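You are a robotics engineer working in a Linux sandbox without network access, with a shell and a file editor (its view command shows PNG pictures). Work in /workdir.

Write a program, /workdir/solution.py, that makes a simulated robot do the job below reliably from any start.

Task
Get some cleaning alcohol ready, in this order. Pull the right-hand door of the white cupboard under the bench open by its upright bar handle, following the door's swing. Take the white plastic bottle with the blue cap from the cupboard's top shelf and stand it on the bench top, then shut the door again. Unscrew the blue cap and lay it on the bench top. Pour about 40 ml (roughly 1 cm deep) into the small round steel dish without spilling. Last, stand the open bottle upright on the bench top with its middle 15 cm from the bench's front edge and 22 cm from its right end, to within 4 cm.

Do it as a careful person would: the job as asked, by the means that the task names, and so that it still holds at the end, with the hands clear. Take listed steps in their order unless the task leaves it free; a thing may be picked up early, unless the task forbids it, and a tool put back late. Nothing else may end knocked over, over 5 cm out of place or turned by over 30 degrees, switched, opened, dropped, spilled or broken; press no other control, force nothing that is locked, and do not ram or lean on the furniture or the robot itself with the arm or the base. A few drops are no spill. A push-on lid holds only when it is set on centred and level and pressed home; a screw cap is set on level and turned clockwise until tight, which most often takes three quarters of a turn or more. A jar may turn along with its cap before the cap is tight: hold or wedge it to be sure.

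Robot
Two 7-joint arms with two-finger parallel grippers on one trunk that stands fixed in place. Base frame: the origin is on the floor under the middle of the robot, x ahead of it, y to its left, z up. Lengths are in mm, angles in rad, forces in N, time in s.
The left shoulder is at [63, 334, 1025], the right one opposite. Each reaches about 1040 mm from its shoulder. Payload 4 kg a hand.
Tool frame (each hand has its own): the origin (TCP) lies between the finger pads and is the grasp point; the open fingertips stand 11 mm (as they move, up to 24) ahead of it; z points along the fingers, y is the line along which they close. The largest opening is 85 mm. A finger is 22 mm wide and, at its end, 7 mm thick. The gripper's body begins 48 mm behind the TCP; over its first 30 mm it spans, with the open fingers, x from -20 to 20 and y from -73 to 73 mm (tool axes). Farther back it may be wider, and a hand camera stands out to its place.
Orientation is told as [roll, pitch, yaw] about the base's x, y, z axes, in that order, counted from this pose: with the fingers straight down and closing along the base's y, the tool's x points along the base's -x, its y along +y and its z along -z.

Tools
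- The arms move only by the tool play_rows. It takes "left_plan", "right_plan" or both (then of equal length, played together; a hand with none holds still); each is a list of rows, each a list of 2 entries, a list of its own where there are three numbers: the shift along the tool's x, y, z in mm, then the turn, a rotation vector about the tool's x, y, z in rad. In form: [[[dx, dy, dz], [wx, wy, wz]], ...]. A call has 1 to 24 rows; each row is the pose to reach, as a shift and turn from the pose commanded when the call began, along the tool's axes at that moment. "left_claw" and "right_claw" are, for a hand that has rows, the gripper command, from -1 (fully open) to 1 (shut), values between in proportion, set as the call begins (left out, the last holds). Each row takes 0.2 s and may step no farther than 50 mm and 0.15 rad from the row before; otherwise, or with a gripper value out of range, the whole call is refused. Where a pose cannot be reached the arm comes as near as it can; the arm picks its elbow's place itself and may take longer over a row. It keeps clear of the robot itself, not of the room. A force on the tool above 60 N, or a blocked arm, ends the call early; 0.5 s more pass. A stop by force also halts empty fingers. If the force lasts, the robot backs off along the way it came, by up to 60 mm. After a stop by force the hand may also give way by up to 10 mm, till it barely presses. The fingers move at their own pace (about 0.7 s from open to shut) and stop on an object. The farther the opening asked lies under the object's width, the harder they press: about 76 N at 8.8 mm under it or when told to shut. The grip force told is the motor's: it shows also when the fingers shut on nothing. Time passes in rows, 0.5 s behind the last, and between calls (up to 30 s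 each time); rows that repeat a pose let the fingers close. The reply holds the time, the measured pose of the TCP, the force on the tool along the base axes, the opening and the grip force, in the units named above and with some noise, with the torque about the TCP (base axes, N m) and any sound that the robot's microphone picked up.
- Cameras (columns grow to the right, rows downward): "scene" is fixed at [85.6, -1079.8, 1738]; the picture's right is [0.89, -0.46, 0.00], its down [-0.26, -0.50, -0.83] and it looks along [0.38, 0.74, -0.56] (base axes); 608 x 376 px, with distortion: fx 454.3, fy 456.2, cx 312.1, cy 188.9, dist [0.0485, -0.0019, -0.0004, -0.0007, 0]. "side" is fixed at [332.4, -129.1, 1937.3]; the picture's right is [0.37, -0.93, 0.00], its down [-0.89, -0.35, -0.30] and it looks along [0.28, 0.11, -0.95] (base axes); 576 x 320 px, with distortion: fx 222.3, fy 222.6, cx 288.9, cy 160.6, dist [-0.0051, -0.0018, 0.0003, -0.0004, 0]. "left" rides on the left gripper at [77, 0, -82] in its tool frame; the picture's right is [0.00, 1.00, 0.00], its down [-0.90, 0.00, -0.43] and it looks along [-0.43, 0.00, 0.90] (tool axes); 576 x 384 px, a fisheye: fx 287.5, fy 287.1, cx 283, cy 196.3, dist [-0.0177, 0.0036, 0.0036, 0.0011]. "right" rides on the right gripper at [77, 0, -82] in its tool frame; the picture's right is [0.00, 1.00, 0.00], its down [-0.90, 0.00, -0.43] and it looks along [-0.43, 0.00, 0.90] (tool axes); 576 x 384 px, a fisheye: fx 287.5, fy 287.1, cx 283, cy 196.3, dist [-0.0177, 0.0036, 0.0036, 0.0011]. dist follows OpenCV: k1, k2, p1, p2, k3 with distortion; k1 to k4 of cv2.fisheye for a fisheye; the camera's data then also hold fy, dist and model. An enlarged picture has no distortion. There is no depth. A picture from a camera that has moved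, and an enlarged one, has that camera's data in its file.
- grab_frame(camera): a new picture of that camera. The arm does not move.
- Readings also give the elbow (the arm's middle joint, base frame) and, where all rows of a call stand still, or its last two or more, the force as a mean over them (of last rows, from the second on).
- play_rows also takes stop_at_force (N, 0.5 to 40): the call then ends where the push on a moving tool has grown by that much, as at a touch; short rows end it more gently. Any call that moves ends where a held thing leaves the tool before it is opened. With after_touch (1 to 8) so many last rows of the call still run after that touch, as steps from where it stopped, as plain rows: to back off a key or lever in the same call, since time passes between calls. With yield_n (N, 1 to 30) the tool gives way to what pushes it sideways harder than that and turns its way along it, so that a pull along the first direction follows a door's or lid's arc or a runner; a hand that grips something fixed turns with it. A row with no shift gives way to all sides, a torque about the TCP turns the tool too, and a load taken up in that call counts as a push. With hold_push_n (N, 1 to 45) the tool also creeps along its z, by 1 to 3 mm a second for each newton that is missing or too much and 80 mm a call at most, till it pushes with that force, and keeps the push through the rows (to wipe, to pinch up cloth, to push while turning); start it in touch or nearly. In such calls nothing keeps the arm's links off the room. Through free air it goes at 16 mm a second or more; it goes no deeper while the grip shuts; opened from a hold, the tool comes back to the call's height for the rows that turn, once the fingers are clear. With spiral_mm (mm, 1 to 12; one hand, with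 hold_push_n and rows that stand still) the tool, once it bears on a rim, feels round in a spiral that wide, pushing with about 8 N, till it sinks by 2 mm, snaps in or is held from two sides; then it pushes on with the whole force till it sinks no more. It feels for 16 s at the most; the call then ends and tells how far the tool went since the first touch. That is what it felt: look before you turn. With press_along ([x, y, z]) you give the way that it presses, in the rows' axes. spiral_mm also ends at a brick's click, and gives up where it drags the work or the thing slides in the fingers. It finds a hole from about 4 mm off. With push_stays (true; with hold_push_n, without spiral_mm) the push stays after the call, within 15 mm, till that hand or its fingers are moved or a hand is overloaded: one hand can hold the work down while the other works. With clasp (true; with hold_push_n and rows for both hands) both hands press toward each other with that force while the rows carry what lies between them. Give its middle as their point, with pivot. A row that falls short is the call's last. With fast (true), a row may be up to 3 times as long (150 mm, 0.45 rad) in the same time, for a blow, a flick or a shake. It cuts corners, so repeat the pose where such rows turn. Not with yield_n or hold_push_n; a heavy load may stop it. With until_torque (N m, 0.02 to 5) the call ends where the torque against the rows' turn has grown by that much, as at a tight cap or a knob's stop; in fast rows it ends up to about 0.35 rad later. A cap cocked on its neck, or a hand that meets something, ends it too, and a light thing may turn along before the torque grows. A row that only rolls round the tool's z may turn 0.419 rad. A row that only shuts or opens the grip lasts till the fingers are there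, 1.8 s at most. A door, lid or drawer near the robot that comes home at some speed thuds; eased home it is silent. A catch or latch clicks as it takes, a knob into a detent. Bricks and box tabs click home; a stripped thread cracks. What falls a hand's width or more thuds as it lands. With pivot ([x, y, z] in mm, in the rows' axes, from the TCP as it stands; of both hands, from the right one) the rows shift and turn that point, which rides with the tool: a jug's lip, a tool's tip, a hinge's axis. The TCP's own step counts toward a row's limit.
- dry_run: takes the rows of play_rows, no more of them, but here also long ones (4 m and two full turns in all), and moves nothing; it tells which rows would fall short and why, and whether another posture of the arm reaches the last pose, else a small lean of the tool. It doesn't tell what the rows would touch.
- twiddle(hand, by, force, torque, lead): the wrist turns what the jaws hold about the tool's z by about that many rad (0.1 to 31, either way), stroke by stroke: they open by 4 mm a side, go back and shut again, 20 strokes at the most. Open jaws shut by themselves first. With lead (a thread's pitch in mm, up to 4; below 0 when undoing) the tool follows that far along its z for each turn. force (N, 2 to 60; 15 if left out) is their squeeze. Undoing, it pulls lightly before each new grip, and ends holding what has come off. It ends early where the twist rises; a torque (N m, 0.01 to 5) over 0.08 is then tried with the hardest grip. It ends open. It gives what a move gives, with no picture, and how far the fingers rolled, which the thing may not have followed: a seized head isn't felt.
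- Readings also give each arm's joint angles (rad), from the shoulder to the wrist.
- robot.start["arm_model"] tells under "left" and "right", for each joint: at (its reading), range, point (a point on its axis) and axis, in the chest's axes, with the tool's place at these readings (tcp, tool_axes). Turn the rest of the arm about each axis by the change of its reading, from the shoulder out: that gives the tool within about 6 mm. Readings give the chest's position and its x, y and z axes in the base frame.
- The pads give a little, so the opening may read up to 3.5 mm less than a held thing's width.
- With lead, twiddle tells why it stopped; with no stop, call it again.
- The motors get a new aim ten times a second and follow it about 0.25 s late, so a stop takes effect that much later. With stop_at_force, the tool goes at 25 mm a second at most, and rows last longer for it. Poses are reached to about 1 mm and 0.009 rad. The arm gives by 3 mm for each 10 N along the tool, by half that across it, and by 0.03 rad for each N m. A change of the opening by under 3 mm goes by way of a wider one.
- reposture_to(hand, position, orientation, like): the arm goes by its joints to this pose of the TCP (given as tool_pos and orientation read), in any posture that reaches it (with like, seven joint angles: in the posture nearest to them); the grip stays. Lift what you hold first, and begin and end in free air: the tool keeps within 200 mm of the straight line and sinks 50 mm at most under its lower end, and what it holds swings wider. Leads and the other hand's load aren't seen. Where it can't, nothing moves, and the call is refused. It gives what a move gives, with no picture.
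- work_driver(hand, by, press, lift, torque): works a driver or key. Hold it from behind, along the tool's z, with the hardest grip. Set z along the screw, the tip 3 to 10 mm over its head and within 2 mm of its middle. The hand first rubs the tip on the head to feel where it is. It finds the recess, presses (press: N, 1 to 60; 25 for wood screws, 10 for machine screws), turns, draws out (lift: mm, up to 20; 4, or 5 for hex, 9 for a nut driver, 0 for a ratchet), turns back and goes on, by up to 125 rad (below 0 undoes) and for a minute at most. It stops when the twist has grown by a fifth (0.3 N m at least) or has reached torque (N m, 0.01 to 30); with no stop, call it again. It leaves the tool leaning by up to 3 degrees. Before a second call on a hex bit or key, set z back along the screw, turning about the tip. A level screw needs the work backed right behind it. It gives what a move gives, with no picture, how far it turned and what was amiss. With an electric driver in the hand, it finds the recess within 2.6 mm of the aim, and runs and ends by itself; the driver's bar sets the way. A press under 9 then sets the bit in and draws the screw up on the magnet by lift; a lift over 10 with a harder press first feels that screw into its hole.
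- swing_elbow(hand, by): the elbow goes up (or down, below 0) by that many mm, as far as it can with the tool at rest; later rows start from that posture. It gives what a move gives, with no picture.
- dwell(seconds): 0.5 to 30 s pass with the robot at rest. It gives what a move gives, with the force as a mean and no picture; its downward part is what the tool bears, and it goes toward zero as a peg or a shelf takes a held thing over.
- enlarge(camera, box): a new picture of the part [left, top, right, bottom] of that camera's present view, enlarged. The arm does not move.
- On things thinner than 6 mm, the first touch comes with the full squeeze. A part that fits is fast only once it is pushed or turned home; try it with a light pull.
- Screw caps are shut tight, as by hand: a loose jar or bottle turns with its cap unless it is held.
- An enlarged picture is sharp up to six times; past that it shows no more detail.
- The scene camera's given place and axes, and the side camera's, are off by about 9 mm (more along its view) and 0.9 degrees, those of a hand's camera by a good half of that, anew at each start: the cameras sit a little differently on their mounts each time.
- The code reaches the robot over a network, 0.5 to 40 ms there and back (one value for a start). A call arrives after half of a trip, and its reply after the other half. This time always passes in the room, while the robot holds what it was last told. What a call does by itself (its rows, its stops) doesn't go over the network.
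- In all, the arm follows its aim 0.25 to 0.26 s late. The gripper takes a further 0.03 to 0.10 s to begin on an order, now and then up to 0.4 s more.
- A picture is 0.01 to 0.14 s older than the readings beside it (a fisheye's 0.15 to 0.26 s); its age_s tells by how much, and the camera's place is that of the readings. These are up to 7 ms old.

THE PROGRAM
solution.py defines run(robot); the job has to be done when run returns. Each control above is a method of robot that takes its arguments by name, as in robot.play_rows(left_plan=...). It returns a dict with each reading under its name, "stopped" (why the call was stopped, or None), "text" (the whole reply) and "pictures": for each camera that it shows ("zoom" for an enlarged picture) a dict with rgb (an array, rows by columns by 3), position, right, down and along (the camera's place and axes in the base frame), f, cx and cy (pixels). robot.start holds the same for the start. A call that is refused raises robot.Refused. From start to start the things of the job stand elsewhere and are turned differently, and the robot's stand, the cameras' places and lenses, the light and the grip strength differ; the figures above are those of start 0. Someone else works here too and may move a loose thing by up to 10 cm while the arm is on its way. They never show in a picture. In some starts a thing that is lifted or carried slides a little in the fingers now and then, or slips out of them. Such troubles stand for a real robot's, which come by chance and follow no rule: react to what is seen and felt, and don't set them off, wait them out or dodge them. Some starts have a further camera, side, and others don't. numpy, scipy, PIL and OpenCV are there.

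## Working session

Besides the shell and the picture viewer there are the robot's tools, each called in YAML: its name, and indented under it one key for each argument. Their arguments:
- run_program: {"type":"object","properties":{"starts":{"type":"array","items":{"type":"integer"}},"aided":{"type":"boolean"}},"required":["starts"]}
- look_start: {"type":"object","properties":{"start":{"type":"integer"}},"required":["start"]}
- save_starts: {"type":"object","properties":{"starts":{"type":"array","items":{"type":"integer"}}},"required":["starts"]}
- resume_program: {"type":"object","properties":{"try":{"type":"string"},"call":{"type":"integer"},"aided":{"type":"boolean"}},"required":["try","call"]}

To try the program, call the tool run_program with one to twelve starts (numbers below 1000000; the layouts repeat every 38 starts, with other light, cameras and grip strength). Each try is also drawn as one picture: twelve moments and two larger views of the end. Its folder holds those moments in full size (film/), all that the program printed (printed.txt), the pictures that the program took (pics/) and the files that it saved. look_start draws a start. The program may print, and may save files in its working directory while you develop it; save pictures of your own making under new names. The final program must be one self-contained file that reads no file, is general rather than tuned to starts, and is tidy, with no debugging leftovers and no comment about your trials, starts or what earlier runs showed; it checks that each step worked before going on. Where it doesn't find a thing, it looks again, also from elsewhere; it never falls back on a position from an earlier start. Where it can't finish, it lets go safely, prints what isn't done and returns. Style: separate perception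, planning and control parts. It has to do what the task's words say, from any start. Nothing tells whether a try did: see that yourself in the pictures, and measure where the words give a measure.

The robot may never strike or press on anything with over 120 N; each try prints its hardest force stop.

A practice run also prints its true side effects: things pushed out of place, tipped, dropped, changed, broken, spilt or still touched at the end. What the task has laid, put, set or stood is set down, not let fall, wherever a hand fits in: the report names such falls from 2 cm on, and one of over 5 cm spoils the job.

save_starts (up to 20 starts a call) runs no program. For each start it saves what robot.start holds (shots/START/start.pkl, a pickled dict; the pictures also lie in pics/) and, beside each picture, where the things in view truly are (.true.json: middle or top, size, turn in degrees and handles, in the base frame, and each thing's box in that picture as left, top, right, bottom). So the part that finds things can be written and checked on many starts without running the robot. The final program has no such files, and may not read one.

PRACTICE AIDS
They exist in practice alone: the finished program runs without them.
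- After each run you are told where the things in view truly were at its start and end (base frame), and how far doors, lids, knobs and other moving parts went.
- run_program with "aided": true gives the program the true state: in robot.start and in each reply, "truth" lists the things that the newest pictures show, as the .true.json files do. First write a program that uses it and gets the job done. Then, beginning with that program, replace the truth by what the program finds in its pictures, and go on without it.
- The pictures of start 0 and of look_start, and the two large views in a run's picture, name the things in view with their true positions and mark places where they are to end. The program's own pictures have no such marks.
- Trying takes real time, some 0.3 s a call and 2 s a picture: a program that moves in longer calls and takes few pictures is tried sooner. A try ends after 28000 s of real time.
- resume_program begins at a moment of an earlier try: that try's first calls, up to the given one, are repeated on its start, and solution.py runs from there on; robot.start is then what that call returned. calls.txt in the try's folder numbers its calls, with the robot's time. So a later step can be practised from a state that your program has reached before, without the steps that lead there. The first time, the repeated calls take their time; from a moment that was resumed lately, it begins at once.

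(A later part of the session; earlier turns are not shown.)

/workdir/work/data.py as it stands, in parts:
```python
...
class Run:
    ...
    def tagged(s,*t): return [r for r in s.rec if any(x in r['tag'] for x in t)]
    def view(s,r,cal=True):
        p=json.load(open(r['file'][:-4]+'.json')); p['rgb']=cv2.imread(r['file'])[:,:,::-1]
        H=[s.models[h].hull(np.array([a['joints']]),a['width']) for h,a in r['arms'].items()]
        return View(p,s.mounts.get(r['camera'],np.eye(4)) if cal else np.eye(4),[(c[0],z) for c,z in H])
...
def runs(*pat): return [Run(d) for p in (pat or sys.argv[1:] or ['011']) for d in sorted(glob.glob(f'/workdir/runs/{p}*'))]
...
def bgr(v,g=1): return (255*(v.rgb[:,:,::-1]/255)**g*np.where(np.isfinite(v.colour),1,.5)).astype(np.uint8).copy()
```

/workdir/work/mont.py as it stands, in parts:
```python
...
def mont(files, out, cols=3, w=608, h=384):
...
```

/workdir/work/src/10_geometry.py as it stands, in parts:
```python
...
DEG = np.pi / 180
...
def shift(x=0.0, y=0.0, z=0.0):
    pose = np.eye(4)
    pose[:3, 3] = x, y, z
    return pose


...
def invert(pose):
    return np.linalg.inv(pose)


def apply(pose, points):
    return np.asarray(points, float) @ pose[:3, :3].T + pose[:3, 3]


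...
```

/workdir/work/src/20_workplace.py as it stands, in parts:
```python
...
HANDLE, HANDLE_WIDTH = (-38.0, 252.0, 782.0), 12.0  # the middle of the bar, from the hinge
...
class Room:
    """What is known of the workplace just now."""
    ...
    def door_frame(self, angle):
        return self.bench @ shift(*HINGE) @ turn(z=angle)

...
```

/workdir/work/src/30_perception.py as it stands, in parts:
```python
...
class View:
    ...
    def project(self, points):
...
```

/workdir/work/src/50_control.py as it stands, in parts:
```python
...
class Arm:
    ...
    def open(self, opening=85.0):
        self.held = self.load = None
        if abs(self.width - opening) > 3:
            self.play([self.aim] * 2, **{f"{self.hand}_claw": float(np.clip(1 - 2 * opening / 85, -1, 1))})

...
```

```bash
cd /workdir && cat work/src/40_planning.py
```

```text
# ======================================================================================
# Planning: arms, obstacles, postures and routes
# ======================================================================================

class ArmModel:
    """Kinematics and a sphere hull of one arm. Joint angles come as stacks, one row a posture."""

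    # Spheres along the links: between which joints, how far along, and the radius.
    LINKS = [(1, 3, 0.25, 70), (1, 3, 0.45, 65), (1, 3, 0.65, 65), (1, 3, 0.82, 72), (1, 3, 1, 88),
             (3, 5, 0.25, 68), (3, 5, 0.5, 58), (3, 5, 0.75, 62), (3, 5, 1, 76), (5, 6, 0.35, 58), (5, 6, 0.7, 52)]
    BOTTLE = np.array([(0, 0, 20, 30), (0, 0, 56, 27), (0, 0, 92, 27), (0, 0, 136, 16)], float)

    def __init__(self, model, chest):
        self.reference = np.array(model["at"])
        self.low, self.high = np.array(model["range"]).T
        self.points = apply(chest, model["point"])
        self.axes = unit(np.array(model["axis"])) @ chest[:3, :3].T
        tool = shift(*model["tcp"])
        tool[:3, :3] = np.array(model["tool_axes"]).T
        self.tool = chest @ tool
        self.skew = np.array([np.cross(np.eye(3), axis) for axis in self.axes])
        self.shoulder = self.points[1]

    def forward(self, joints):
        """Tool poses, and a point on and the direction of each joint's axis."""
        change = (joints - self.reference)[:, :, None, None]
        turns = np.eye(3) + np.sin(change) * self.skew + (1 - np.cos(change)) * (self.skew @ self.skew)
        points, axes = np.empty((2, len(joints), 7, 3))
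        rotation, offset = np.eye(3), np.zeros(3)
        for i in range(7):
            points[:, i] = rotation @ self.points[i] + offset
            axes[:, i] = rotation @ self.axes[i]
            rotation = rotation @ turns[:, i]
            offset = points[:, i] - rotation @ self.points[i]
        motion = np.tile(np.eye(4), (len(joints), 1, 1))
        motion[:, :3, :3], motion[:, :3, 3] = rotation, offset
        return motion @ self.tool, points, axes

    def solve(self, joints, targets, rounds):
        """Move to the targets by least joint motion, as the arm itself does in rows.

        Returns the joints, whether each target was reached, and the distance from a singularity.
        """
        for remaining in range(rounds, -1, -1):
            tool, points, axes = self.forward(joints)
            twist = np.cross(tool[:, :3, :3], targets[:, :3, :3], axis=1).sum(2) / 2
            facing = np.sum(tool[:, :3, :3] * targets[:, :3, :3], axis=(1, 2)) > 1
            twist[~facing] /= norm(twist[~facing])[:, None] + 1e-9
            error = np.hstack([(targets[:, :3, 3] - tool[:, :3, 3]) / 300, twist])
            jacobian = np.dstack([np.cross(axes, tool[:, None, :3, 3] - points) / 300, axes])
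            square = jacobian.swapaxes(1, 2) @ jacobian
            if remaining:
                step = (jacobian @ np.linalg.solve(square + 1e-3 * np.eye(6), error[..., None]))[..., 0]
                joints = joints + step / np.maximum(1, np.abs(step).max(1) / 0.6)[:, None]
        return joints, norm(error) < 0.01, np.sqrt(np.abs(np.linalg.eigvalsh(square)[:, 0]))

    def joint_room(self, joints):
        return np.minimum(joints - self.low, self.high - joints).min(1)

    def hull(self, joints, opening, load=None):
        """Centres and radii of spheres round the arm (generously), the hand and a held bottle."""
        tool, points, _ = self.forward(joints)
        hand = [(0, 0, -95, 43), (0, 0, -140, 45), (80, 0, -92, 28), (-48, 0, -105, 26)]
        for side in (-1, 1):
            hand += [(55, 25 * side, -160, 30), (0, side * (opening / 2 + 3), 6, 13),
                     (0, side * (opening / 2 + 9), -22, 16), (0, side * (opening / 4 + 29), -60, 26)]
        parts = [(tool, np.array(hand))]
        if load is not None:
            parts.append((tool @ load, self.BOTTLE))
        centres = [np.stack([points[:, a] + share * (points[:, b] - points[:, a]) for a, b, share, _ in self.LINKS], 1)]
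        centres += [spheres[:, :3] @ pose[:, :3, :3].swapaxes(1, 2) + pose[:, None, :3, 3] for pose, spheres in parts]
        radii = [[link[3] for link in self.LINKS]] + [spheres[:, 3] for _, spheres in parts]
        return np.hstack(centres), np.hstack(radii)


@dataclass
class ArmState:
    """An arm as it is expected to stand later."""
    model: ArmModel
    joints: np.ndarray
    aim: np.ndarray
    width: float
    load: np.ndarray


@dataclass
class Stop:
    """A tool pose on a stroke, with the state of things on the straight way to it."""
    pose: np.ndarray
    opening: float = 85.0
    load: np.ndarray = None  # the held bottle's foot in the tool frame
    door: float = None  # the door's angle where it differs from the present one
    ignore: tuple = ()  # obstacles that are meant to be touched or passed closely


@dataclass
class Stroke:
    """One way of doing a step: a hand and the straight moves that it makes."""
    hand: str
    stops: list
    cost: float = 0.0
    details: object = None
    start: np.ndarray = None  # the postures that it begins and ends in, once chosen
    end: np.ndarray = None
    margin: float = 0.0  # 1 is ample room to obstacles, joint limits and singularities; 0 is none

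    @property
    def poses(self):
        return [stop.pose for stop in self.stops]


def of_hand(strokes, hand):
    return [stroke for stroke in strokes if stroke.hand == hand]


def best_first(strokes):
    return sorted((stroke for stroke in strokes if stroke.margin > 0), key=lambda stroke: stroke.cost - stroke.margin)


class Planner:
    """Chooses among strokes, and finds routes through free air between postures."""

    STAND = [Box(np.eye(4), (-115, -465, 700), (172, 465, 745)),  # plate
             Box(np.eye(4), (-115, -120, 0), (130, 120, 700)),  # column
             Box(np.eye(4), (-105, -35, 745), (-35, 35, 1400)),  # mast
             Box(np.eye(4), (-140, -85, 1370), (40, 85, 1580))]  # head

    def __init__(self, arms, room):
        self.arms, self.room = arms, room
        self.random = np.random.default_rng(0)

    def clearance(self, hand, joints, stop):
        """Least distance of each posture from the room, the stand and the other arm."""
        model, second = self.arms[hand].model, self.arms[other(hand)]
        centres, radii = model.hull(joints, stop.opening, stop.load)
        links = len(model.LINKS)
        free = np.full(centres.shape[:2], np.inf)
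        for name, box in self.room.obstacles(stop.door) + [("stand", box) for box in self.STAND]:
            if name != "bottle" or all(holder.load is None for holder in (stop, *self.arms.values())):
                part = np.s_[:, :links + 2] if name in stop.ignore else np.s_[:]
                free[part] = np.minimum(free[part], box.distance(centres[part]))
        for arm, first in ((model, 6), (second.model, 0)):
            base = Box(shift(*arm.shoulder), (0, 0, -300), (0, 0, 0))
            free[:, first:] = np.minimum(free, base.distance(centres) - 75)[:, first:]
        others, sizes = second.model.hull(second.joints[None], second.width, second.load)
        apart = distance_matrix(centres.reshape(-1, 3), others[0]).reshape(*free.shape, len(sizes)) - sizes - 10
        if "other hand" in stop.ignore:
            apart[:, links:, links:] = np.inf
        return (np.minimum(free, apart.min(2)) - radii).min(1)

    def postures(self, hand, targets, tries):
        """Distinct postures that reach the targets, found from random seeds, and the target of each."""
        model = self.arms[hand].model
        index = np.repeat(np.arange(len(targets)), tries)
        seeds = self.random.uniform(model.low, model.high, (len(index), 7))
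        seeds[::3] = self.arms[hand].joints + self.random.normal(0, 0.4, seeds[::3].shape)
        seeds[::tries] = self.arms[hand].joints
        joints, reached, _ = model.solve(seeds, targets[index], 25)
        joints, index = ((joints + np.pi) % (2 * np.pi) - np.pi)[reached], index[reached]
        distinct = np.unique(np.c_[index, np.round(joints / 0.4)], axis=0, return_index=True)[1]
        return joints[distinct], index[distinct]

    def follow(self, strokes, starts, index, before):
        """Play one hand's like-shaped strokes through from the given postures and tool poses."""
        hand = strokes[0].hand
        model = self.arms[hand].model
        margins, joints = np.ones(len(starts)), starts.copy()
        for stops in zip(*(stroke.stops for stroke in strokes)):
            after, loads = np.array([stop.pose for stop in stops]), np.array([stop.load for stop in stops])
            for poses in between(before, after, 35, 0.15):
                live = np.flatnonzero(margins > 0)
                if not len(live):
                    return []
                stop = stops[0] if stops[0].load is None else replace(stops[0], load=loads[index[live]])
                joints[live], reached, agility = model.solve(joints[live], poses[index[live]], 3)
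                margins[live] = np.minimum.reduce([
                    margins[live], reached, self.clearance(hand, joints[live], stop) / 20,
                    (model.joint_room(joints[live]) - 0.04) / 0.3, (agility - 0.04) / 0.1])
            before = after
        travel = 0.03 * norm(starts - self.arms[hand].joints)
        return [replace(strokes[number], start=start, end=end, margin=margin, cost=strokes[number].cost + cost)
                for number, start, end, margin, cost in zip(index, starts, joints, margins, travel) if margin > 0]

    def rank(self, strokes, tries=48):
        """The strokes that are feasible from some posture, with that posture, the best first."""
        ranked = []
        for hand in HANDS:
            own = of_hand(strokes, hand)
            if own:
                firsts = np.array([stroke.poses[0] for stroke in own])
                ranked += self.follow(own, *self.postures(hand, firsts, tries), firsts)
        return best_first(ranked)

    def onward(self, strokes):
        """Those of one hand's strokes that it can go straight on to, the best first."""
        if not strokes:
            return []
        arm, count = self.arms[strokes[0].hand], len(strokes)
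        return best_first(self.follow(strokes, np.tile(arm.joints, (count, 1)), np.arange(count),
                                      np.tile(arm.aim, (count, 1, 1))))

    def with_sequel(self, ranked, sequel, tries=30):
        """Those ranked strokes after which `sequel(planner, hand)` finds a way on, judged together with it."""
        kept = []
        for stroke in best_first(stroke for hand in HANDS for stroke in of_hand(ranked, hand)[:tries]):
            last = stroke.stops[-1]
            later = ArmState(self.arms[stroke.hand].model, stroke.end, last.pose, last.opening, last.load)
            for following in sequel(Planner({**self.arms, stroke.hand: later}, self.room), stroke.hand)[:1]:
                kept.append(replace(stroke, margin=min(stroke.margin, following.margin),
                                    cost=stroke.cost + following.cost))
            if kept and kept[-1].margin > 0.7 * stroke.margin:
                break
        return best_first(kept)

    def route(self, hand, goal, stop):
        """Postures that lead from the present one to `goal` by clear straight lines in joint space."""
        model, start = self.arms[hand].model, self.arms[hand].joints
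        ends = np.array([start, goal])
        room_at_ends = self.clearance(hand, ends, stop)

        def is_clear(joints):
            apart = np.abs(joints[:, None] - ends).max(2)
            wanted = np.minimum((room_at_ends - 3 + 40 * apart).min(1), 30)
            return self.clearance(hand, joints, stop) > wanted

        def grow(tree, towards):
            nearest = min(tree, key=lambda branch: norm(branch[-1] - towards))
            steps = spaced(nearest[-1], towards, 0.04)
            clear = int(np.cumprod(is_clear(steps)).sum())
            if clear:
                tree.append(nearest + [steps[clear - 1 if clear == len(steps) else clear // 2]])
            return clear == len(steps)

        forth, back = [[start]], [[goal]]
        for attempt in range(300):
            first, second = (forth, back) if attempt % 2 else (back, forth)
            if grow(second, first[-1][-1]):
                break
            near = start + self.random.random() * (goal - start) + self.random.normal(0, 0.4 + attempt / 150, 7)
            grow(second, np.clip(near, model.low + 0.15, model.high - 0.15))
        else:
            return None
        corners = forth[-1] + back[-1][-2::-1]
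        rest = np.vstack([spaced(a, b, 0.2) for a, b in zip(corners, corners[1:])])
        route = [start]
        while len(rest):
            last = next((i for i in range(len(rest) - 1, 0, -1) if is_clear(spaced(route[-1], rest[i], 0.04)).all()), 0)
            route.append(rest[last])
            rest = rest[last + 1:]
        return route
```

```bash
cd /workdir && cat work/src/45_strokes.py work/src/50_control.py
```

```text
# ======================================================================================
# Planning: the ways in which each step may be done
# ======================================================================================

GRASP_HEIGHT, CAP_GRASP = 66.0, 24.0  # of the grasp point above the foot of the bottle and of the cap
CARRY_HEIGHT = 55.0  # of the bottle's foot above the bench top
TILT_DRY, TILT_MOST = 55 * DEG, 93 * DEG  # nothing runs out at the first; the second is never passed
BESIDE_HAND = ("other hand",)


def degrees(*values):
    return np.array(values) * DEG


def lookout_strokes(hand, heading):
    """A high view ahead, taken before anything is known of the room."""
    place = (380, 280 if hand == "left" else -280, 1400)
    return [Stroke(hand, [Stop(pointing(place, heading, dip))], cost=dip) for dip in degrees(45, 55, 65)]


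def parking_strokes(hand):
    side = 1 if hand == "left" else -1
    return [Stroke(hand, [Stop(pointing((250, side * 620, 1280), side * heading, 80 * DEG, roll))])
            for heading, roll in product(degrees(30, 60, 90), degrees(0, 180))]


def viewing_strokes(hands, target, bearing, roll=0.0):
    """Views of a point on the bench, preferably steep, near and along `bearing`."""
    strokes = []
    for hand, swerve, dip, distance in product(hands, degrees(0, 30, -30, 60, -60), degrees(65, 48, 32), (340, 450, 600)):
        eye = pointing(target, bearing + swerve, dip, roll) @ shift(z=-distance)
        cost = 0.4 * abs(swerve) - 0.7 * dip + distance / 500
        strokes.append(Stroke(hand, [Stop(eye @ turn(y=15 * DEG) @ shift(-77, 0, 82))], cost))
    return strokes


def peering_strokes(planner):
    """Views of the top shelf from the cupboard's opening, preferably with the nearer arm."""
    bench = planner.room.bench
    return [Stroke(hand, [Stop(bench @ pointing(place, heading, dip)) for place in ((30, 210, 690), (30, 210, 620))],
                   cost=0.5 * abs(heading) + dip + reach(arm, apply(bench, (200, 210, 0))) / 150)
            for (hand, arm), heading, dip in product(planner.arms.items(), degrees(-30, -15, 0, 15), degrees(15, 22, 30))]


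def door_strokes(room, end):
    """Close on the handle, carry it round the hinge to the angle `end`, and draw back."""
    strokes = []
    angles = np.r_[room.door, spaced(room.door, end, 3 * DEG)]
    for hand, roll, dip, heading, drift in product(HANDS, degrees(0, 180), degrees(10, 30, 42, 52),
                                                   degrees(-30, -15, 0, 15, 30, 45), (0, -0.45, -0.8)):
        stops = [Stop(room.door_frame(angle) @ pointing(HANDLE, heading + drift * (angle - min(angles)), dip, roll)
                      @ shift(z=-4), HANDLE_WIDTH, door=angle, ignore=("handle",)) for angle in angles]
        first, last = replace(stops[0], opening=40), replace(stops[-1], opening=35)
        strokes.append(Stroke(hand, [replace(first, pose=first.pose @ shift(z=-70)), first, *stops[1:],
                                     replace(last, pose=last.pose @ shift(z=-60))]))
    return strokes


def taking_strokes(planner):
    """Close on the standing bottle from the side and raise it a little."""
    foot = planner.room.places["bottle"]
    dips = degrees(10) if foot[2] > BENCH_UNDERSIDE else degrees(12, 20, 28)
    strokes = []
    for hand, dip, heading in product(HANDS, dips, headings_about(planner)):
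        grasp = pointing(foot + GRASP_HEIGHT * UP, heading, dip) @ shift(z=-3)
        raised = Stop(shift(z=15) @ grasp, 2 * BOTTLE_RADIUS, invert(grasp) @ shift(*foot),
                      ignore=("shelf", "stock", "top"))
        strokes.append(Stroke(hand, [Stop(grasp @ shift(z=-75)), Stop(grasp, ignore=("bottle",)), raised], cost=0.5 * dip))
    return planner.rank(strokes, tries=24)


def holding(arm, foot, heading, lean=np.eye(4), ignore=()):
    """The stop at which the held bottle has its foot there, the fingers pointing along `heading` before the lean."""
    tool = invert(arm.load)
    pose = shift(*foot) @ lean @ turn(z=heading - heading_of(tool[:3, 2])) @ tool
    return Stop(pose, 2 * BOTTLE_RADIUS, arm.load, ignore=ignore)


def righted(arm):
    """The held bottle upright at carrying height, above where the hand is now."""
    return holding(arm, (*arm.aim[:2, 3], BENCH_TOP + CARRY_HEIGHT), heading_of(arm.aim[:3, 2]), ignore=("top", "dish", "cap"))


def headings_about(planner):
    return heading_of(planner.room.bench[:3, 0]) + degrees(*range(-72, 73, 12))


def leaving_strokes(planner, hand):
    """Bring the held bottle from the shelf to the cupboard's opening."""
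    arm, bench = planner.arms[hand], planner.room.bench
    raised = Stop(shift(z=40) @ arm.aim, arm.width, arm.load, ignore=("shelf", "stock"))
    return planner.onward([
        Stroke(hand, [raised, holding(arm, apply(bench, (depth, across, 620)), heading_of(arm.aim[:3, 2]) + swerve)],
               cost=depth / 400)
        for depth, across, swerve in product((60, 110), (190, 235), degrees(0, -20, 20))])


def free_spots(room, thing, room_for_hand):
    """Points of the bench top where a thing may be set down, and how cramped each one is."""
    spots = room.bare
    cramped = np.zeros(len(spots))
    neighbours = {**room.places, "bottle": apply(room.bench, GOAL)} if thing == "cap" else room.places
    for name, place in neighbours.items():
        if name != thing:
            cramped += np.maximum(SIZES[name][0] + room_for_hand - norm(spots - place), 0) / 20
    return spots, cramped


def reach(arm, points):
    return norm((points - arm.model.shoulder)[..., :2])


def spread_out(spots, costs, count):
    """The cheapest spots that lie well apart, each with its cost."""
    chosen = []
    for number in np.argsort(costs):
        if len(chosen) < count and all(norm(spots[number] - spot) > 55 for spot, _ in chosen):
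            chosen.append((spots[number], costs[number]))
    return chosen


def working_spots(planner, holder):
    """Spots where one hand can hold the bottle from the side and the other come at it from above."""
    spots, cramped = free_spots(planner.room, "bottle", 95)
    from_side, from_above = (reach(planner.arms[hand], spots) for hand in (holder, other(holder)))
    strain = np.maximum(np.abs(from_side - 780) - 90, 0) + np.maximum(np.abs(from_above - 540) - 50, 0)
    return spread_out(spots, cramped + strain / 200, 3)


def standing_strokes(planner, hand, spots):
    """Stand the held bottle on one of the spots and draw the open hand back."""
    arm, strokes = planner.arms[hand], []
    for (spot, cost), heading in product(spots, headings_about(planner)):
        down = holding(arm, spot, heading, ignore=("top",))
        strokes.append(Stroke(hand, [holding(arm, spot + CARRY_HEIGHT * UP, heading), down, Stop(down.pose),
                                     Stop(down.pose @ shift(z=-75))], cost, details=(spot, heading)))
    return strokes


def going_on(planner, strokes):
    """Those strokes that the hand can go straight on to, keeping the bottle upright."""
    return planner.onward([replace(stroke, stops=[righted(planner.arms[stroke.hand]), *stroke.stops])
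                           for stroke in strokes])


def placing_strokes(planner, hand):
    """Stand the held bottle on its goal, or as near to it as the dish allows."""
    offsets = [(0, 0)] + [22 * np.array([np.cos(angle), np.sin(angle)]) for angle in degrees(*range(0, 360, 60))]
    spots = [(apply(planner.room.bench @ shift(*offset), GOAL), norm(offset) / 40) for offset in offsets]
    return going_on(planner, standing_strokes(planner, hand, spots))


def offering_strokes(planner, hand):
    """Hold the bottle just off the bench, leaning towards the other arm as far as that needs."""
    arm, strokes = planner.arms[hand], []
    for (spot, cost), heading, tilt in product(working_spots(planner, hand), headings_about(planner), degrees(0, 8, 16, 24)):
        lean = leaning(heading_of(planner.arms[other(hand)].model.shoulder - spot), tilt)
        if reach(planner.arms[other(hand)], spot) < 610 + 480 * np.sin(tilt):
            offered = holding(arm, spot + (8 + BOTTLE_RADIUS * tilt) * UP, heading, lean, ignore=("top",))
            strokes.append(Stroke(hand, [holding(arm, spot + CARRY_HEIGHT * UP, heading), offered], cost + 0.5 * tilt))
    return planner.with_sequel(going_on(planner, strokes), uncapping_strokes, tries=12)


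def uncapping_strokes(planner, holder):
    """Close on the cap of the held bottle from above, with room to roll a quarter turn and to lift it off."""
    arm, strokes = planner.arms[holder], []
    for heading in heading_of(invert(arm.load)[:3, 2]) + degrees(90, -90):
        grasp = arm.aim @ arm.load @ pointing((0, 0, CAP_SEAT + CAP_GRASP), heading, 90 * DEG)
        rolled = grasp @ turn(z=-95 * DEG)
        poses = [grasp @ shift(z=-50), grasp, rolled, rolled @ shift(z=-50)]
        strokes.append(Stroke(other(holder), [Stop(pose, 55, ignore=BESIDE_HAND) for pose in poses]))
    return planner.rank(strokes)


def over_cap(arm, place, heading, tilt):
    """Tool pose that has a cap on the bench between its fingertips, leaning towards the shoulder."""
    lean = leaning(heading_of(arm.model.shoulder - place), tilt)
    return shift(*place + CAP_RADIUS * np.sin(tilt) * UP) @ lean @ pointing((0, 0, CAP_GRASP), heading, 90 * DEG)


def cap_strokes(planner, hands, spots):
    """Come down on one of the spots with or for the cap, and go up again."""
    strokes = []
    for hand, (spot, cost), heading, tilt in product(hands, spots, degrees(*range(0, 360, 45)), degrees(0, 10, 20, 30)):
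        down = over_cap(planner.arms[hand], spot, heading, tilt)
        strokes.append(Stroke(hand, [Stop(down @ shift(z=-70), 55), Stop(down, 55, ignore=("top", "cap"))], cost + 1.5 * tilt))
    return planner.rank(strokes, tries=12)


def laying_strokes(planner, hand):
    spots, cramped = free_spots(planner.room, "cap", 110)
    holder = planner.arms[other(hand)]
    cramped += np.maximum(150 - norm((spots - holder.aim[:3, 3])[:, :2]), 0) / 20
    strain = np.maximum(np.abs(reach(planner.arms[hand], spots) - 540) - 80, 0)
    return cap_strokes(planner, [hand], spread_out(spots, cramped + strain / 100, 5))


def tipped(arm, dish, heading, side, tilt):
    """The stop at which the bottle leans by `tilt` to one `side` of the fingers, its lip just over the dish."""
    lean = leaning(heading + side, tilt)
    ahead = turn(z=heading + side)[:3, 0]
    lip = apply(lean, NECK_RADIUS * ahead + BOTTLE_HEIGHT * UP)
    height = max(DISH_HEIGHT + 36, lip[2] + BOTTLE_RADIUS * np.sin(tilt) + 18 + 37 * np.cos(tilt) ** 2)
    return holding(arm, dish - 8 * ahead + height * UP - lip, heading, lean)


def pouring_strokes(planner, hand):
    arm, dish = planner.arms[hand], planner.room.places["dish"]
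    return going_on(planner, [
        Stroke(hand, [tipped(arm, dish, heading, side, tilt) for tilt in np.linspace(0, TILT_MOST, 5)],
               cost=0.4 * abs(abs(side) - 75 * DEG), details=(heading, side))
        for heading, side in product(headings_about(planner), degrees(55, -55, 72, -72, 90, -90))])


# ======================================================================================
# Control
# ======================================================================================

class Link:
    """The connection to the robot; keeps the newest readings."""

    def __init__(self, robot):
        self.robot = robot
        self.readings = dict(robot.start)

    def call(self, name, **arguments):
        reply = getattr(self.robot, name)(**arguments)
        self.readings.update(reply)
        return reply


class Eyes:
    """Takes pictures."""

    def __init__(self, link, arms):
        self.link, self.arms = link, arms
        self.mounts = {camera: np.eye(4) for camera in link.readings["pictures"]}

    def look(self, *cameras):
        self.link.call("dwell", seconds=0.5)
        hulls = [arm.model.hull(arm.joints[None], arm.width) for arm in self.arms.values()]
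        hulls = [(centres[0], radii) for centres, radii in hulls]
        return [View(self.link.call("grab_frame", camera=camera)["pictures"][camera], self.mounts[camera], hulls)
                for camera in cameras]


class Arm:
    """Moves one hand. A move that is stopped, falls short or loses what is held raises Failure."""

    GIVE = np.array([0.15, 0.15, 0.3])  # mm for each newton along the tool's axes

    def __init__(self, link, hand):
        self.link, self.hand = link, hand
        chest = shift(*link.readings["chest position"])
        chest[:3, :3] = np.array(link.readings["chest axes"]).T
        self.model = ArmModel(link.readings["arm_model"][hand], chest)
        self.aim = self.pose  # the commanded pose, from which rows are counted
        self.held = None  # the name of what the fingers are closed on
        self.held_width = 0.0
        self.load = None  # the held bottle's foot in the tool frame

    def reading(self, name):
        return np.array(self.link.readings[f"{self.hand}_{name}"], float)

    @property
    def pose(self):
        return pose_from_reading(self.reading("tool_pos"), self.reading("orientation"))

    @property
    def joints(self):
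        return self.reading("joint angles")

    @property
    def width(self):
        return float(self.reading("width"))

    def check_hold(self):
        if self.held and self.width < self.held_width - 3.5:
            name, self.held, self.load = self.held, None, None
            raise Failure(f"the {name} has left the {self.hand} hand")

    def play(self, poses, **options):
        """Play one row for each pose; tells whether a touch that was asked for ended them."""
        for first in range(0, len(poses), 24):
            part = poses[first:first + 24]
            steps = invert(self.aim) @ np.array(part)
            rows = [[step[:3, 3].tolist(), rotation_vector(step).tolist()] for step in steps]
            stopped = self.link.call("play_rows", **{f"{self.hand}_plan": rows}, **options)["stopped"]
            astray = gap(self.pose, part[-1])[0] > 12
            self.aim = self.pose if stopped or astray else part[-1]
            self.check_hold()
            if stopped and "stop_at_force" in options:
                return True
            if stopped or astray:
                raise Failure(stopped or f"the {self.hand} hand fell short")
        return False

    def move(self, *poses, step=25.0, angle_step=0.08, **options):
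        """Go straight through the poses; tells whether a touch that was asked for ended the move."""
        rows = [self.aim]
        for pose in poses:
            rows += between(rows[-1], pose, step, angle_step)
        return self.play(rows[1:], **options)

    def travel(self, route, piece=0.7):
        """Follow a route by the joints, in pieces short enough to stay close to it."""
        for start, end in zip(route, route[1:]):
            for joints in spaced(start, end, piece):
                pose = self.model.forward(joints[None])[0][0]
                try:
                    stopped = self.link.call("reposture_to", hand=self.hand, position=pose[:3, 3].tolist(),
                                             orientation=orientation_of(pose).tolist(), like=joints.tolist())["stopped"]
                except self.link.robot.Refused as refusal:
                    if piece < 0.05:
                        raise Failure(f"the {self.hand} arm cannot go on: {refusal}") from refusal
                    self.travel([self.joints, joints], piece / 2.5)
                    continue
                self.aim = self.pose if stopped else pose
                self.check_hold()
                if stopped:
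                    raise Failure(stopped)

    def open(self, opening=85.0):
        self.held = self.load = None
        if abs(self.width - opening) > 3:
            self.play([self.aim] * 2, **{f"{self.hand}_claw": float(np.clip(1 - 2 * opening / 85, -1, 1))})

    def seize(self, name, width):
        """Close on a thing of that width, and make sure that it is between the fingers."""
        self.open(width - 7)
        if not width - 3.6 < self.width < width + 4:
            raise Failure(f"the {self.hand} hand closed to {self.width:.0f} mm and not on the {name}")
        self.held, self.held_width = name, self.width

    def mean_force(self, seconds):
        forces = []
        for _ in range(parts := int(np.ceil(seconds / 30))):
            self.link.call("dwell", seconds=seconds / parts)
            forces.append(self.reading("mean force"))
        self.check_hold()
        return np.mean(forces, axis=0)

    def ease(self):
        """Give way to what the fingers are closed on; returns the shift that this took."""
        before = self.aim
        for _ in range(3):
            force = self.mean_force(0.5)
            if norm(force) < 3:
                break
            self.move(self.aim @ shift(*force @ self.aim[:3, :3] * self.GIVE))
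        return self.aim @ invert(before)

    def lower_onto(self, pose):
        """Lower what is held to about that pose, until it bears on the bench."""
        early = self.move(shift(z=9) @ pose, step=5, stop_at_force=5)
        if not early and not self.move(shift(z=-20) @ pose, step=1.5, stop_at_force=3):
            raise Failure(f"the {self.held} met nothing to rest on")
        if self.aim[2, 3] > pose[2, 3] + 20:
            raise Failure(f"the {self.held} met something above the bench top")
```

```bash
cd /workdir && cat work/dev.py work/aided.py work/data.py work/sim.py work/simall.sh work/show.sh work/pourlog.py; cat /tmp/t4.py; ls runs | tail -20
```

```text
# ---- development only ----
import time as _time, json as _json, traceback as _tb
np.set_printoptions(suppress=True, precision=1, linewidth=200)
TRUTH={}; LAST={}; _N=[0]; _T0=_time.time(); REC=[]; SUM=[]; JOB=[None]
def say(*a):
    s=' '.join(map(str,a)); print(s); SUM.append(f'#{_N[0]} '+s)
def _note(r):
    if r.get('pictures'):
        LAST.clear()
        for x in r.get('truth') or []: TRUTH[x['name']]=LAST[x['name']]=x
_call=Link.call
def call(self,name,**a):
    _N[0]+=1
    try: r=_call(self,name,**a)
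    except self.robot.Refused as e:
        _N[0]-=1; print('   #REFUSED',name,str(e)[:150]); raise
    _note(r)
    h=a.get('hand') or ('left' if 'left_plan' in a else 'right' if 'right_plan' in a else None)
    s=f"   #{_N[0]} t={self.readings['t']} [{_time.time()-_T0:.0f}] {name} "
    o={k:(round(v,2) if isinstance(v,float) else v) for k,v in a.items() if k not in('left_plan','right_plan','hand','position','orientation','like')}
    if o: s+=str(o)+' '
    if h and h+'_tool_pos' in r:
        s+=f"{h[0].upper()} {r[h+'_tool_pos']} F{r[h+'_contact_force']} T{r[h+'_ft_torque']} w{r[h+'_width']}/{r[h+'_grip_force']} q{np.array(r[h+'_joint angles']).round(2).tolist()}"
        if 'like' in a: s+=' dq%.2f'%np.abs(np.array(a['like'])-r[h+'_joint angles']).max()
    ex=[l for l in r['text'].split('\n') if (not l.startswith(('t:','left_','right_','chest','left joints','right joints','stops so far','taken')) or (name=='dwell' and 'mean' in l))]
    print(s,' | '.join(ex))
    odd=[l for l in ex if l.strip() and not any(k in l for k in('mean','as much as was asked','fingers rolled','strokes:','come off'))]
    if odd: say('TEXT',' | '.join(odd)[:160])
    if h and norm(np.array(r[h+'_contact_force']))>15: say('FORCE',r[h+'_contact_force'])
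    if 'like' in a and np.abs(np.array(a['like'])-r[h+'_joint angles']).max()>.15: say('DQ')
    if name=='grab_frame':
        j=JOB[0]; REC.append(dict(n=len(REC),call=_N[0],camera=a['camera'],tag=[f.name for f in _tb.extract_stack() if f.name[0]!='<'][-5:-2],truth=dict(LAST),capped=j.capped,door=float(j.room.door),
            arms={h:dict(joints=x.joints.tolist(),width=x.width,pose=x.pose.tolist(),load=None if x.load is None else x.load.tolist()) for h,x in j.arms.items()}))
    return r
Link.call=call
def true_bench():
    d=TRUTH['right bench cupboard door']; a=(TRUTH['repair bench']['yaw']+90)*DEG
    return shift(*d['pivot'][:2],0)@turn(z=a)@shift(-60,-47,0)
def uv(p): return apply(invert(JOB[0].room.bench),p).round().astype(int).tolist()
_begin=Job.begin
def begin(self,r,p):
    print('BEGIN',p,len(r),r and (r[0].hand,round(r[0].margin,2)))
    st,a=_begin(self,r,p)
    if st.margin<.3: say('tight',p,round(st.margin,2))
    return st,a
Job.begin=begin
_init=Job.__init__
def init(self,robot): JOB[0]=self; _init(self,robot)
Job.__init__=init
_fi=Failure.__init__
def fi(self,m): say('FAILURE',m); _fi(self,m)
Failure.__init__=fi
_run=run
def run(robot):
    _note(robot.start)
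    try: _run(robot)
    except Exception: say(_tb.format_exc()[-500:])
    j=JOB[0]; say('END t',j.link.readings['t'],'poured',round(j.poured,1),{k:uv(p)[:2] for k,p in j.room.places.items()})
    _json.dump(dict(rec=REC,model=robot.start['arm_model'],mounts={k:m.tolist() for k,m in j.eyes.mounts.items()},bench=None if j.room.bench is None else j.room.bench.tolist()),open('records.json','w'))
    open('summary.txt','w').write('\n'.join(SUM)+'\n'); print(' '*1500)
def find_bench(views): return true_bench()
def measure_bench(views,rough): return true_bench()
def find_mount(views,rough): return np.eye(4)
def find_bare_spots(v,B): return lattice(B,np.arange(60,231,10.),np.arange(70,800,10.),940).reshape(-1,3)
SEEN={}
def _moved(n,p):
    if n not in SEEN or norm(SEEN[n]-p)>4: say('AT',n,uv(p))
    SEEN[n]=p; return p
def find_dish(views,B):
    d=(TRUTH if len(views)>1 else LAST).get('steel dish')
    return None if d is None else _moved('dish',np.r_[d['centre'][:2],940.])
def find_handle(view,frame): return np.zeros(3)
def find_standing_bottle(view,B,level,capped):
    d=LAST.get('alcohol bottle')
    if d is None or d.get('tilt',0)>10: say('NOT STANDING',d); return None
    return _moved('bottle',np.r_[d['centre'][:2],level])
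def find_held_bottle(view,tool,load,capped):
    d=LAST['alcohol bottle']; foot=tool@load; c=np.array(d['centre']); R=foot.copy(); R[:3,3]=0
    if capped and 'lid' in LAST: R=turn(*np.cross(foot[:3,2],unit(LAST['lid']['centre']-c)))@R
    new=shift(*c)@R@shift(z=-74); e=(c-apply(foot,(0,0,74)))@tool[:3,:3]; dt=d.get('tilt',0)-np.arccos(min(1,foot[2,2]))/DEG
    if norm(e)>2.5 or abs(dt)>2: say('SLID',e,'tilt',round(dt,1),'axis',new[:3,2]@tool[:3,:3]*100,foot[:3,2]@tool[:3,:3]*100); return new
    return foot
def find_cap(view,B):
    d=LAST.get('lid'); return None if d is None else _moved('cap',np.r_[d['centre'][:2],940.])
import os; os.environ['OMP_NUM_THREADS']=os.environ['OPENBLAS_NUM_THREADS']='1'
import sys,glob,time,json; sys.path.insert(0,'/workdir/work')
for f in sorted(glob.glob('/workdir/work/src/*.py')): exec(compile(open(f).read(),f,'exec'))
from mont import mont
np.set_printoptions(suppress=True,precision=1,linewidth=200)
class Run:
    def __init__(s,d):
        s.name=os.path.basename(d); D=json.load(open(d+'/records.json')); s.rec=D['rec']; s.D=D
        F=[f for f in sorted(glob.glob(d+'/pics/*.png'),key=lambda f:int(os.path.basename(f).split('_')[0])) if not os.path.basename(f).startswith('000')]
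        for r,f in zip(s.rec,F): r['file']=f
        s.rec=s.rec[:len(F)]; s.T={}
        for r in s.rec[::-1]: s.T.update(r['truth'])
        s.models={h:ArmModel(D['model'][h],shift(0,0,1024.8)) for h in HANDS}
        s.B=np.array(D['bench'])
        if s.T: s.B=shift(*s.T['right bench cupboard door']['pivot'][:2],0)@turn(z=(s.T['repair bench']['yaw']+90)*DEG)@shift(-60,-47,0)
        s.mounts={k:np.array(v) for k,v in (json.load(open(f'/workdir/work/mounts_{s.name}.json')) if os.path.exists(f'/workdir/work/mounts_{s.name}.json') else D['mounts']).items()}; s.dir=d
    def tagged(s,*t): return [r for r in s.rec if any(x in r['tag'] for x in t)]
    def view(s,r,cal=True):
        p=json.load(open(r['file'][:-4]+'.json')); p['rgb']=cv2.imread(r['file'])[:,:,::-1]
        H=[s.models[h].hull(np.array([a['joints']]),a['width']) for h,a in r['arms'].items()]
        return View(p,s.mounts.get(r['camera'],np.eye(4)) if cal else np.eye(4),[(c[0],z) for c,z in H])
    def uv(s,p): return apply(invert(s.B),p)
def runs(*pat): return [Run(d) for p in (pat or sys.argv[1:] or ['011']) for d in sorted(glob.glob(f'/workdir/runs/{p}*'))]
def berr(B,T):
    if B is None: return None
    D=invert(T)@B; return np.array([D[0,3],D[1,3],np.arctan2(D[1,0],D[0,0])/DEG]).round(1).tolist()
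def bgr(v,g=1): return (255*(v.rgb[:,:,::-1]/255)**g*np.where(np.isfinite(v.colour),1,.5)).astype(np.uint8).copy()
# offline kinematic stand-in for planning tests: python3 work/sim.py seed layouts...
import os; os.environ['OMP_NUM_THREADS']=os.environ['OPENBLAS_NUM_THREADS']='1'
exec(open('/workdir/work/fake.py').read())
np.set_printoptions(suppress=True,precision=2,linewidth=200)
class Fake:
    class Refused(Exception): pass
    def __init__(s,i,rng,move):
        s.start,T=L[i]; s.B=true_bench(T); s.a={h:FA(s.start,h) for h in HANDS}; s.t=0; s.rng=rng; s.move=move
        s.aim={h:a.model.forward(a.joints[None])[0][0] for h,a in s.a.items()}
        s.dish=np.r_[T['steel dish']['centre'][:2],940.]
        s.uv=(rng.uniform(110,335),rng.uniform(110,300)) if move else (rng.uniform(140,270),rng.uniform(200,270))
        s.bottle=shift(*apply(s.B,(*s.uv,537))); s.att=None; s.most=0; s.cap=None
    def shove(s,p,keep,far):
        for _ in range(99):
            q=p+turn(z=s.rng.uniform(0,7))[:3,0]*s.rng.uniform(40,100); u,v,_=apply(invert(s.B),q)
            if 42<u<250 and v>45 and norm(q-keep)>far: return q
        return p
    def out(s,**k):
        r=dict(stopped=None,text='',t=s.t)
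        if s.att: s.bottle=s.aim[s.att[0]]@s.att[1]
        for h,a in s.a.items():
            P=s.aim[h]; r.update({h+'_tool_pos':P[:3,3],h+'_orientation':orientation_of(P),h+'_width':a.width,h+'_joint angles':a.joints,h+'_mean force':[0,0,0],h+'_grip_force':50})
        if s.att:
            if s.cap is not None: s.most=max(s.most,np.arccos(min(1,s.bottle[2,2]))/DEG)
            r[s.att[0]+'_mean force']=[0,0,-1.5+max(0,s.most-78.5)*.061]
        return {**r,**k}
    def go(s,h,P):
        a=s.a[h]; q,ok,_=a.model.solve(a.joints[None],P[None],6); a.joints=q[0]; s.aim[h]=P
        if not ok[0] or a.model.joint_room(q)[0]<0: LOG.append('!!UNREACH')
    def play_rows(s,stop_at_force=None,**k):
        h='left' if 'left_plan' in k else 'right'; A=s.aim[h]; s.t+=.5
        for d,w in k[h+'_plan']:
            s.go(h,A@shift(*d)@turn(*w)); s.t+=.2; s.out()
            if stop_at_force and ((s.att and s.att[0]==h and s.bottle[2,3]<940) or (s.a[h].width==30 and s.aim[h][2,3]<965)): return s.out(stopped='touch')
        if h+'_claw' in k:
            w=(1-k[h+'_claw'])*42.5
            for t in (12,30,52):
                if abs(w-(t-7))<.5 and (t<52 or norm(s.aim[h][:3,3]-s.bottle[:3,3])<80): w=t
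            s.a[h].width=w
            if w==52: s.att=(h,invert(s.aim[h])@s.bottle)
            elif s.att and s.att[0]==h: s.att=None; s.bottle[2,3]=940
            elif w==55: s.cap=np.r_[apply(s.aim[h],(0,0,24))[:2],940]
        return s.out()
    def reposture_to(s,hand,like,**k):
        a=s.a[hand]; s.t+=.7+np.abs(a.joints-like).max()/.7; a.joints=np.array(like); s.aim[hand]=a.model.forward(a.joints[None])[0][0]; return s.out()
    def dwell(s,seconds): s.t+=seconds; return s.out()
    def twiddle(s,hand,**k):
        for _ in range(8): s.go(hand,s.aim[hand]@turn(z=-.2))
        s.t+=47; return s.out(text='it has come off')
Eyes.look=lambda s,*c:[None]*len(c)
find_bench=lambda v:W.B; measure_bench=lambda v,b:W.B; find_mount=lambda *a:np.eye(4); find_dish=lambda *a:W.dish; find_handle=lambda *a:np.zeros(3)
find_bare_spots=lambda v,B:lattice(B,np.arange(60,231,10.),np.arange(70,800,10.),940).reshape(-1,3)
find_standing_bottle=lambda *a:W.bottle[:3,3].copy(); find_held_bottle=lambda *a:W.bottle; find_cap=lambda *a:W.cap
_b=Job.begin; _r=Job.bottle_ready_for
def b(s,r,p):
    st,a=_b(s,r,p)
    if 'clear' not in p and ('look' not in p or st.margin<.8): LOG.append(f'{p.split()[0]}-{p.split()[-1]}:{st.hand[0]}{st.margin:.1f}')
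    return st,a
def r(s,q):
    a,st=_r(s,q); LOG.append(f'{q.__name__[:4]}:{st.margin:.1f}'); return a,st
Job.begin=b; Job.bottle_ready_for=r
if __name__=='__main__':
  seed=int(sys.argv[1])
  for i in (map(int,sys.argv[2:]) if sys.argv[2:] else stands()):
    W=Fake(i,np.random.default_rng(seed*100+i),seed>=10); LOG=[]; job=Job(W); t=time.time()
    for n,(name,step) in enumerate(job.steps()):
        if W.move and 'shut' in name:
            if W.rng.random()<.5: W.bottle[:3,3]=W.shove(W.bottle[:3,3],W.dish,85)
            else: W.dish=W.shove(W.dish,W.bottle[:3,3],85); job.room.places['dish']=W.dish
        for k in range(3):
            try: step(); break
            except Failure as f: LOG.append(f'!![{name}: {f}]')
        else: break
    print(i,np.round(W.uv),' '.join(LOG),f'sim {W.t:.0f} cpu {time.time()-t:.0f}',flush=True)
cd /workdir; S=$1
(timeout 560 python3 work/sim.py $S 8 27 2 12 10 26 3 > /tmp/a.txt 2>&1 & timeout 560 python3 work/sim.py $S 5 0 7 37 1 6 24 > /tmp/b.txt 2>&1; wait); cat /tmp/a.txt /tmp/b.txt | sed 's/reach-handle/H/g;s/take-bottle/T/g;s/reach-cap/C/g' | cut -c1-400
# show.sh run from to
awk -v a=$2 -v b=$3 '{ if (match($0,/^   #[0-9]+ /)) n=substr($0,5,RLENGTH-5)+0; if (n>=a && n<=b) print }' $(ls /workdir/runs/$1/log.txt /workdir/runs/$1/printed.txt 2>/dev/null | head -1) | sed -E "s/ \[[0-9]+\] / /; s/^ +//; s/reposture_to/rp/; s/play_rows/pl/; s/_mean force//g; s/'//g; s/, /,/g" | if [ -z "$4" ]; then sed -E 's/ q\[[^]]*\]//'; else cat; fi | grep -av "seconds: 0.5" | cut -c1-200
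import re,sys,json,glob,os,numpy as np
for d in sys.argv[1:]:
    f=d+'/log.txt' if os.path.exists(d+'/log.txt') else d+'/printed.txt'
    R=[r for r in json.load(open(d+'/records.json'))['rec'] if 'check_aim' in r['tag']]
    if not R: continue
    h=R[0]['camera']; rows=[]
    for l in open(f,errors='ignore'):
        m=re.match(r"\s+#(\d+) .*dwell \{'seconds': ([\d.]+)\}.*"+h+r"_mean force: \[.*?, .*?, (.*?)\]",l)
        if m and float(m[2])>1: rows.append((int(m[1]),float(m[2]),float(m[3])))
    tare=np.mean([r[2] for r in rows[:3]]); s=''
    for n,T,F in rows[3:]:
        t=next((r['truth']['alcohol bottle'].get('tilt') for r in R if r['call']>n),'..'); s+=(f' {t}:' if T<10 else '/')+f'{(F-tare)/.00775:.0f}'
    print(d[-7:],h[0],f'{tare:.2f}',s)
exec(open('/workdir/work/data.py').read())
ims=[]
for R in runs():
    room=Room(); room.bench=R.B; d=np.array(R.T['steel dish']['centre'][:2]); n=0
    for r in R.tagged('carry_handle'):
        v=R.view(r); a=r['truth']['right bench cupboard door']['now']*DEG; c=apply(room.door_frame(a),HANDLE); F=shift(*c)@turn(z=heading_of(c-v.position))
        g=v.sample(v.grey,lattice(F,0,np.arange(-30,30.1,.8),np.arange(-90,90,1.6))).T[::-1]
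        ims.append(cv2.cvtColor(np.clip(128+200*np.nan_to_num(g-np.nanmedian(g),nan=-1),0,255).astype(np.uint8),cv2.COLOR_GRAY2BGR))
    for r in R.rec:
        if r['camera'] in HANDS:
            v=R.view(r); f=find_dish([v],R.B)
            if f is not None and norm(f[:2]-d)>5: print('FALSE',r['file'],R.uv(f),norm(f[:2]-d),R.uv(v.position))
            if 'check_aim' in r['tag']:
                f=find_dish([v],R.B,d+(5,-4))
                if f is None or norm(f[:2]-d)>4: print('MISS',r['file'],f,d)
                for o in((40,0),(0,-50),(-70,20),(30,80)):
                    if find_dish([v],R.B,d+o) is not None: print('LOCALFALSE',r['file'],o)
mont(ims,'/workdir/work/m.png',24,78,115)
005_start8
006_start0
006_start12
006_start5
007_start5
008_start5
009_start5
010_start12
011_start39
011_start40
011_start41
011_start42
011_start44
011_start45
011_start46
011_start48
011_start62
011_start64
011_start65
011_start75
```

```bash
cd /workdir && cat work/mont.py && cat > /tmp/t5.py <<'EOF'
exec(open('/workdir/work/data.py').read())
ims=[]
for R in runs()[:4]:
    room=Room(); room.bench=R.B
    for r in R.tagged('carry_handle')[::2]:
        v=R.view(r); a=r['truth']['right bench cupboard door']['now']*DEG; F=room.door_frame(a)
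        im=bgr(v,.7)
        for z in (707,782,857):
            p=v.project(apply(F,(*HANDLE[:2],z))); cv2.circle(im,tuple(p.round().astype(int)),2,(0,0,255),-1)
        ims.append(im); print(R.name,r['camera'],round(a/DEG),apply(invert(F@shift(*HANDLE)),v.position))
mont(ims,'/workdir/work/m.png',4,480,320)
EOF
python3 /tmp/t5.py
```

```text
import sys, cv2, numpy as np
def mont(files, out, cols=3, w=608, h=384):
    ims=[]
    for f in files:
        im=cv2.imread(f) if isinstance(f,str) else f
        s=min(w/im.shape[1],h/im.shape[0])
        im=cv2.resize(im,None,fx=s,fy=s,interpolation=cv2.INTER_AREA if s<1 else cv2.INTER_CUBIC)
        c=np.zeros((h,w,3),np.uint8); c[:min(h,im.shape[0]),:min(w,im.shape[1])]=im[:h,:w]
        if isinstance(f,str): cv2.putText(c,f[-32:],(3,12),0,0.45,(0,255,255),1)
        ims.append(c)
    while len(ims)%cols: ims.append(np.zeros((h,w,3),np.uint8))
    cv2.imwrite(out,np.vstack([np.hstack(ims[i:i+cols]) for i in range(0,len(ims),cols)]))
if __name__=='__main__':
    mont(sys.argv[5:],sys.argv[1],int(sys.argv[2]),int(sys.argv[3]),int(sys.argv[4]))
011_start39 left 0 [-168.1    3.9    9.1]
011_start39 right 35 [-158.8  -38.3   43.6]
011_start39 right 95 [-165.9   -5.6   43.4]
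011_start39 left 35 [-167.1    7.9    9.4]
011_start40 right 0 [-163.8   41.9   10.8]
011_start40 right 35 [-108.  -110.1   73.5]
011_start40 right 95 [-155.8  -51.4  -47.2]
011_start40 left 35 [-173.7   43.     8.5]
011_start41 left 0 [-173.8    0.1    9.7]
011_start41 right 35 [-139.   -74.8  -41.8]
011_start41 right 95 [-155.3   13.1   47.6]
011_start41 left 35 [-150.1   84.     9.5]
011_start42 left 0 [-166.8    0.4   10.8]
011_start42 right 35 [-149.   -42.2  -49. ]
011_start42 right 95 [-157.4  -10.7   41.5]
011_start42 right 35 [-146.6  -46.7  -49.1]
```

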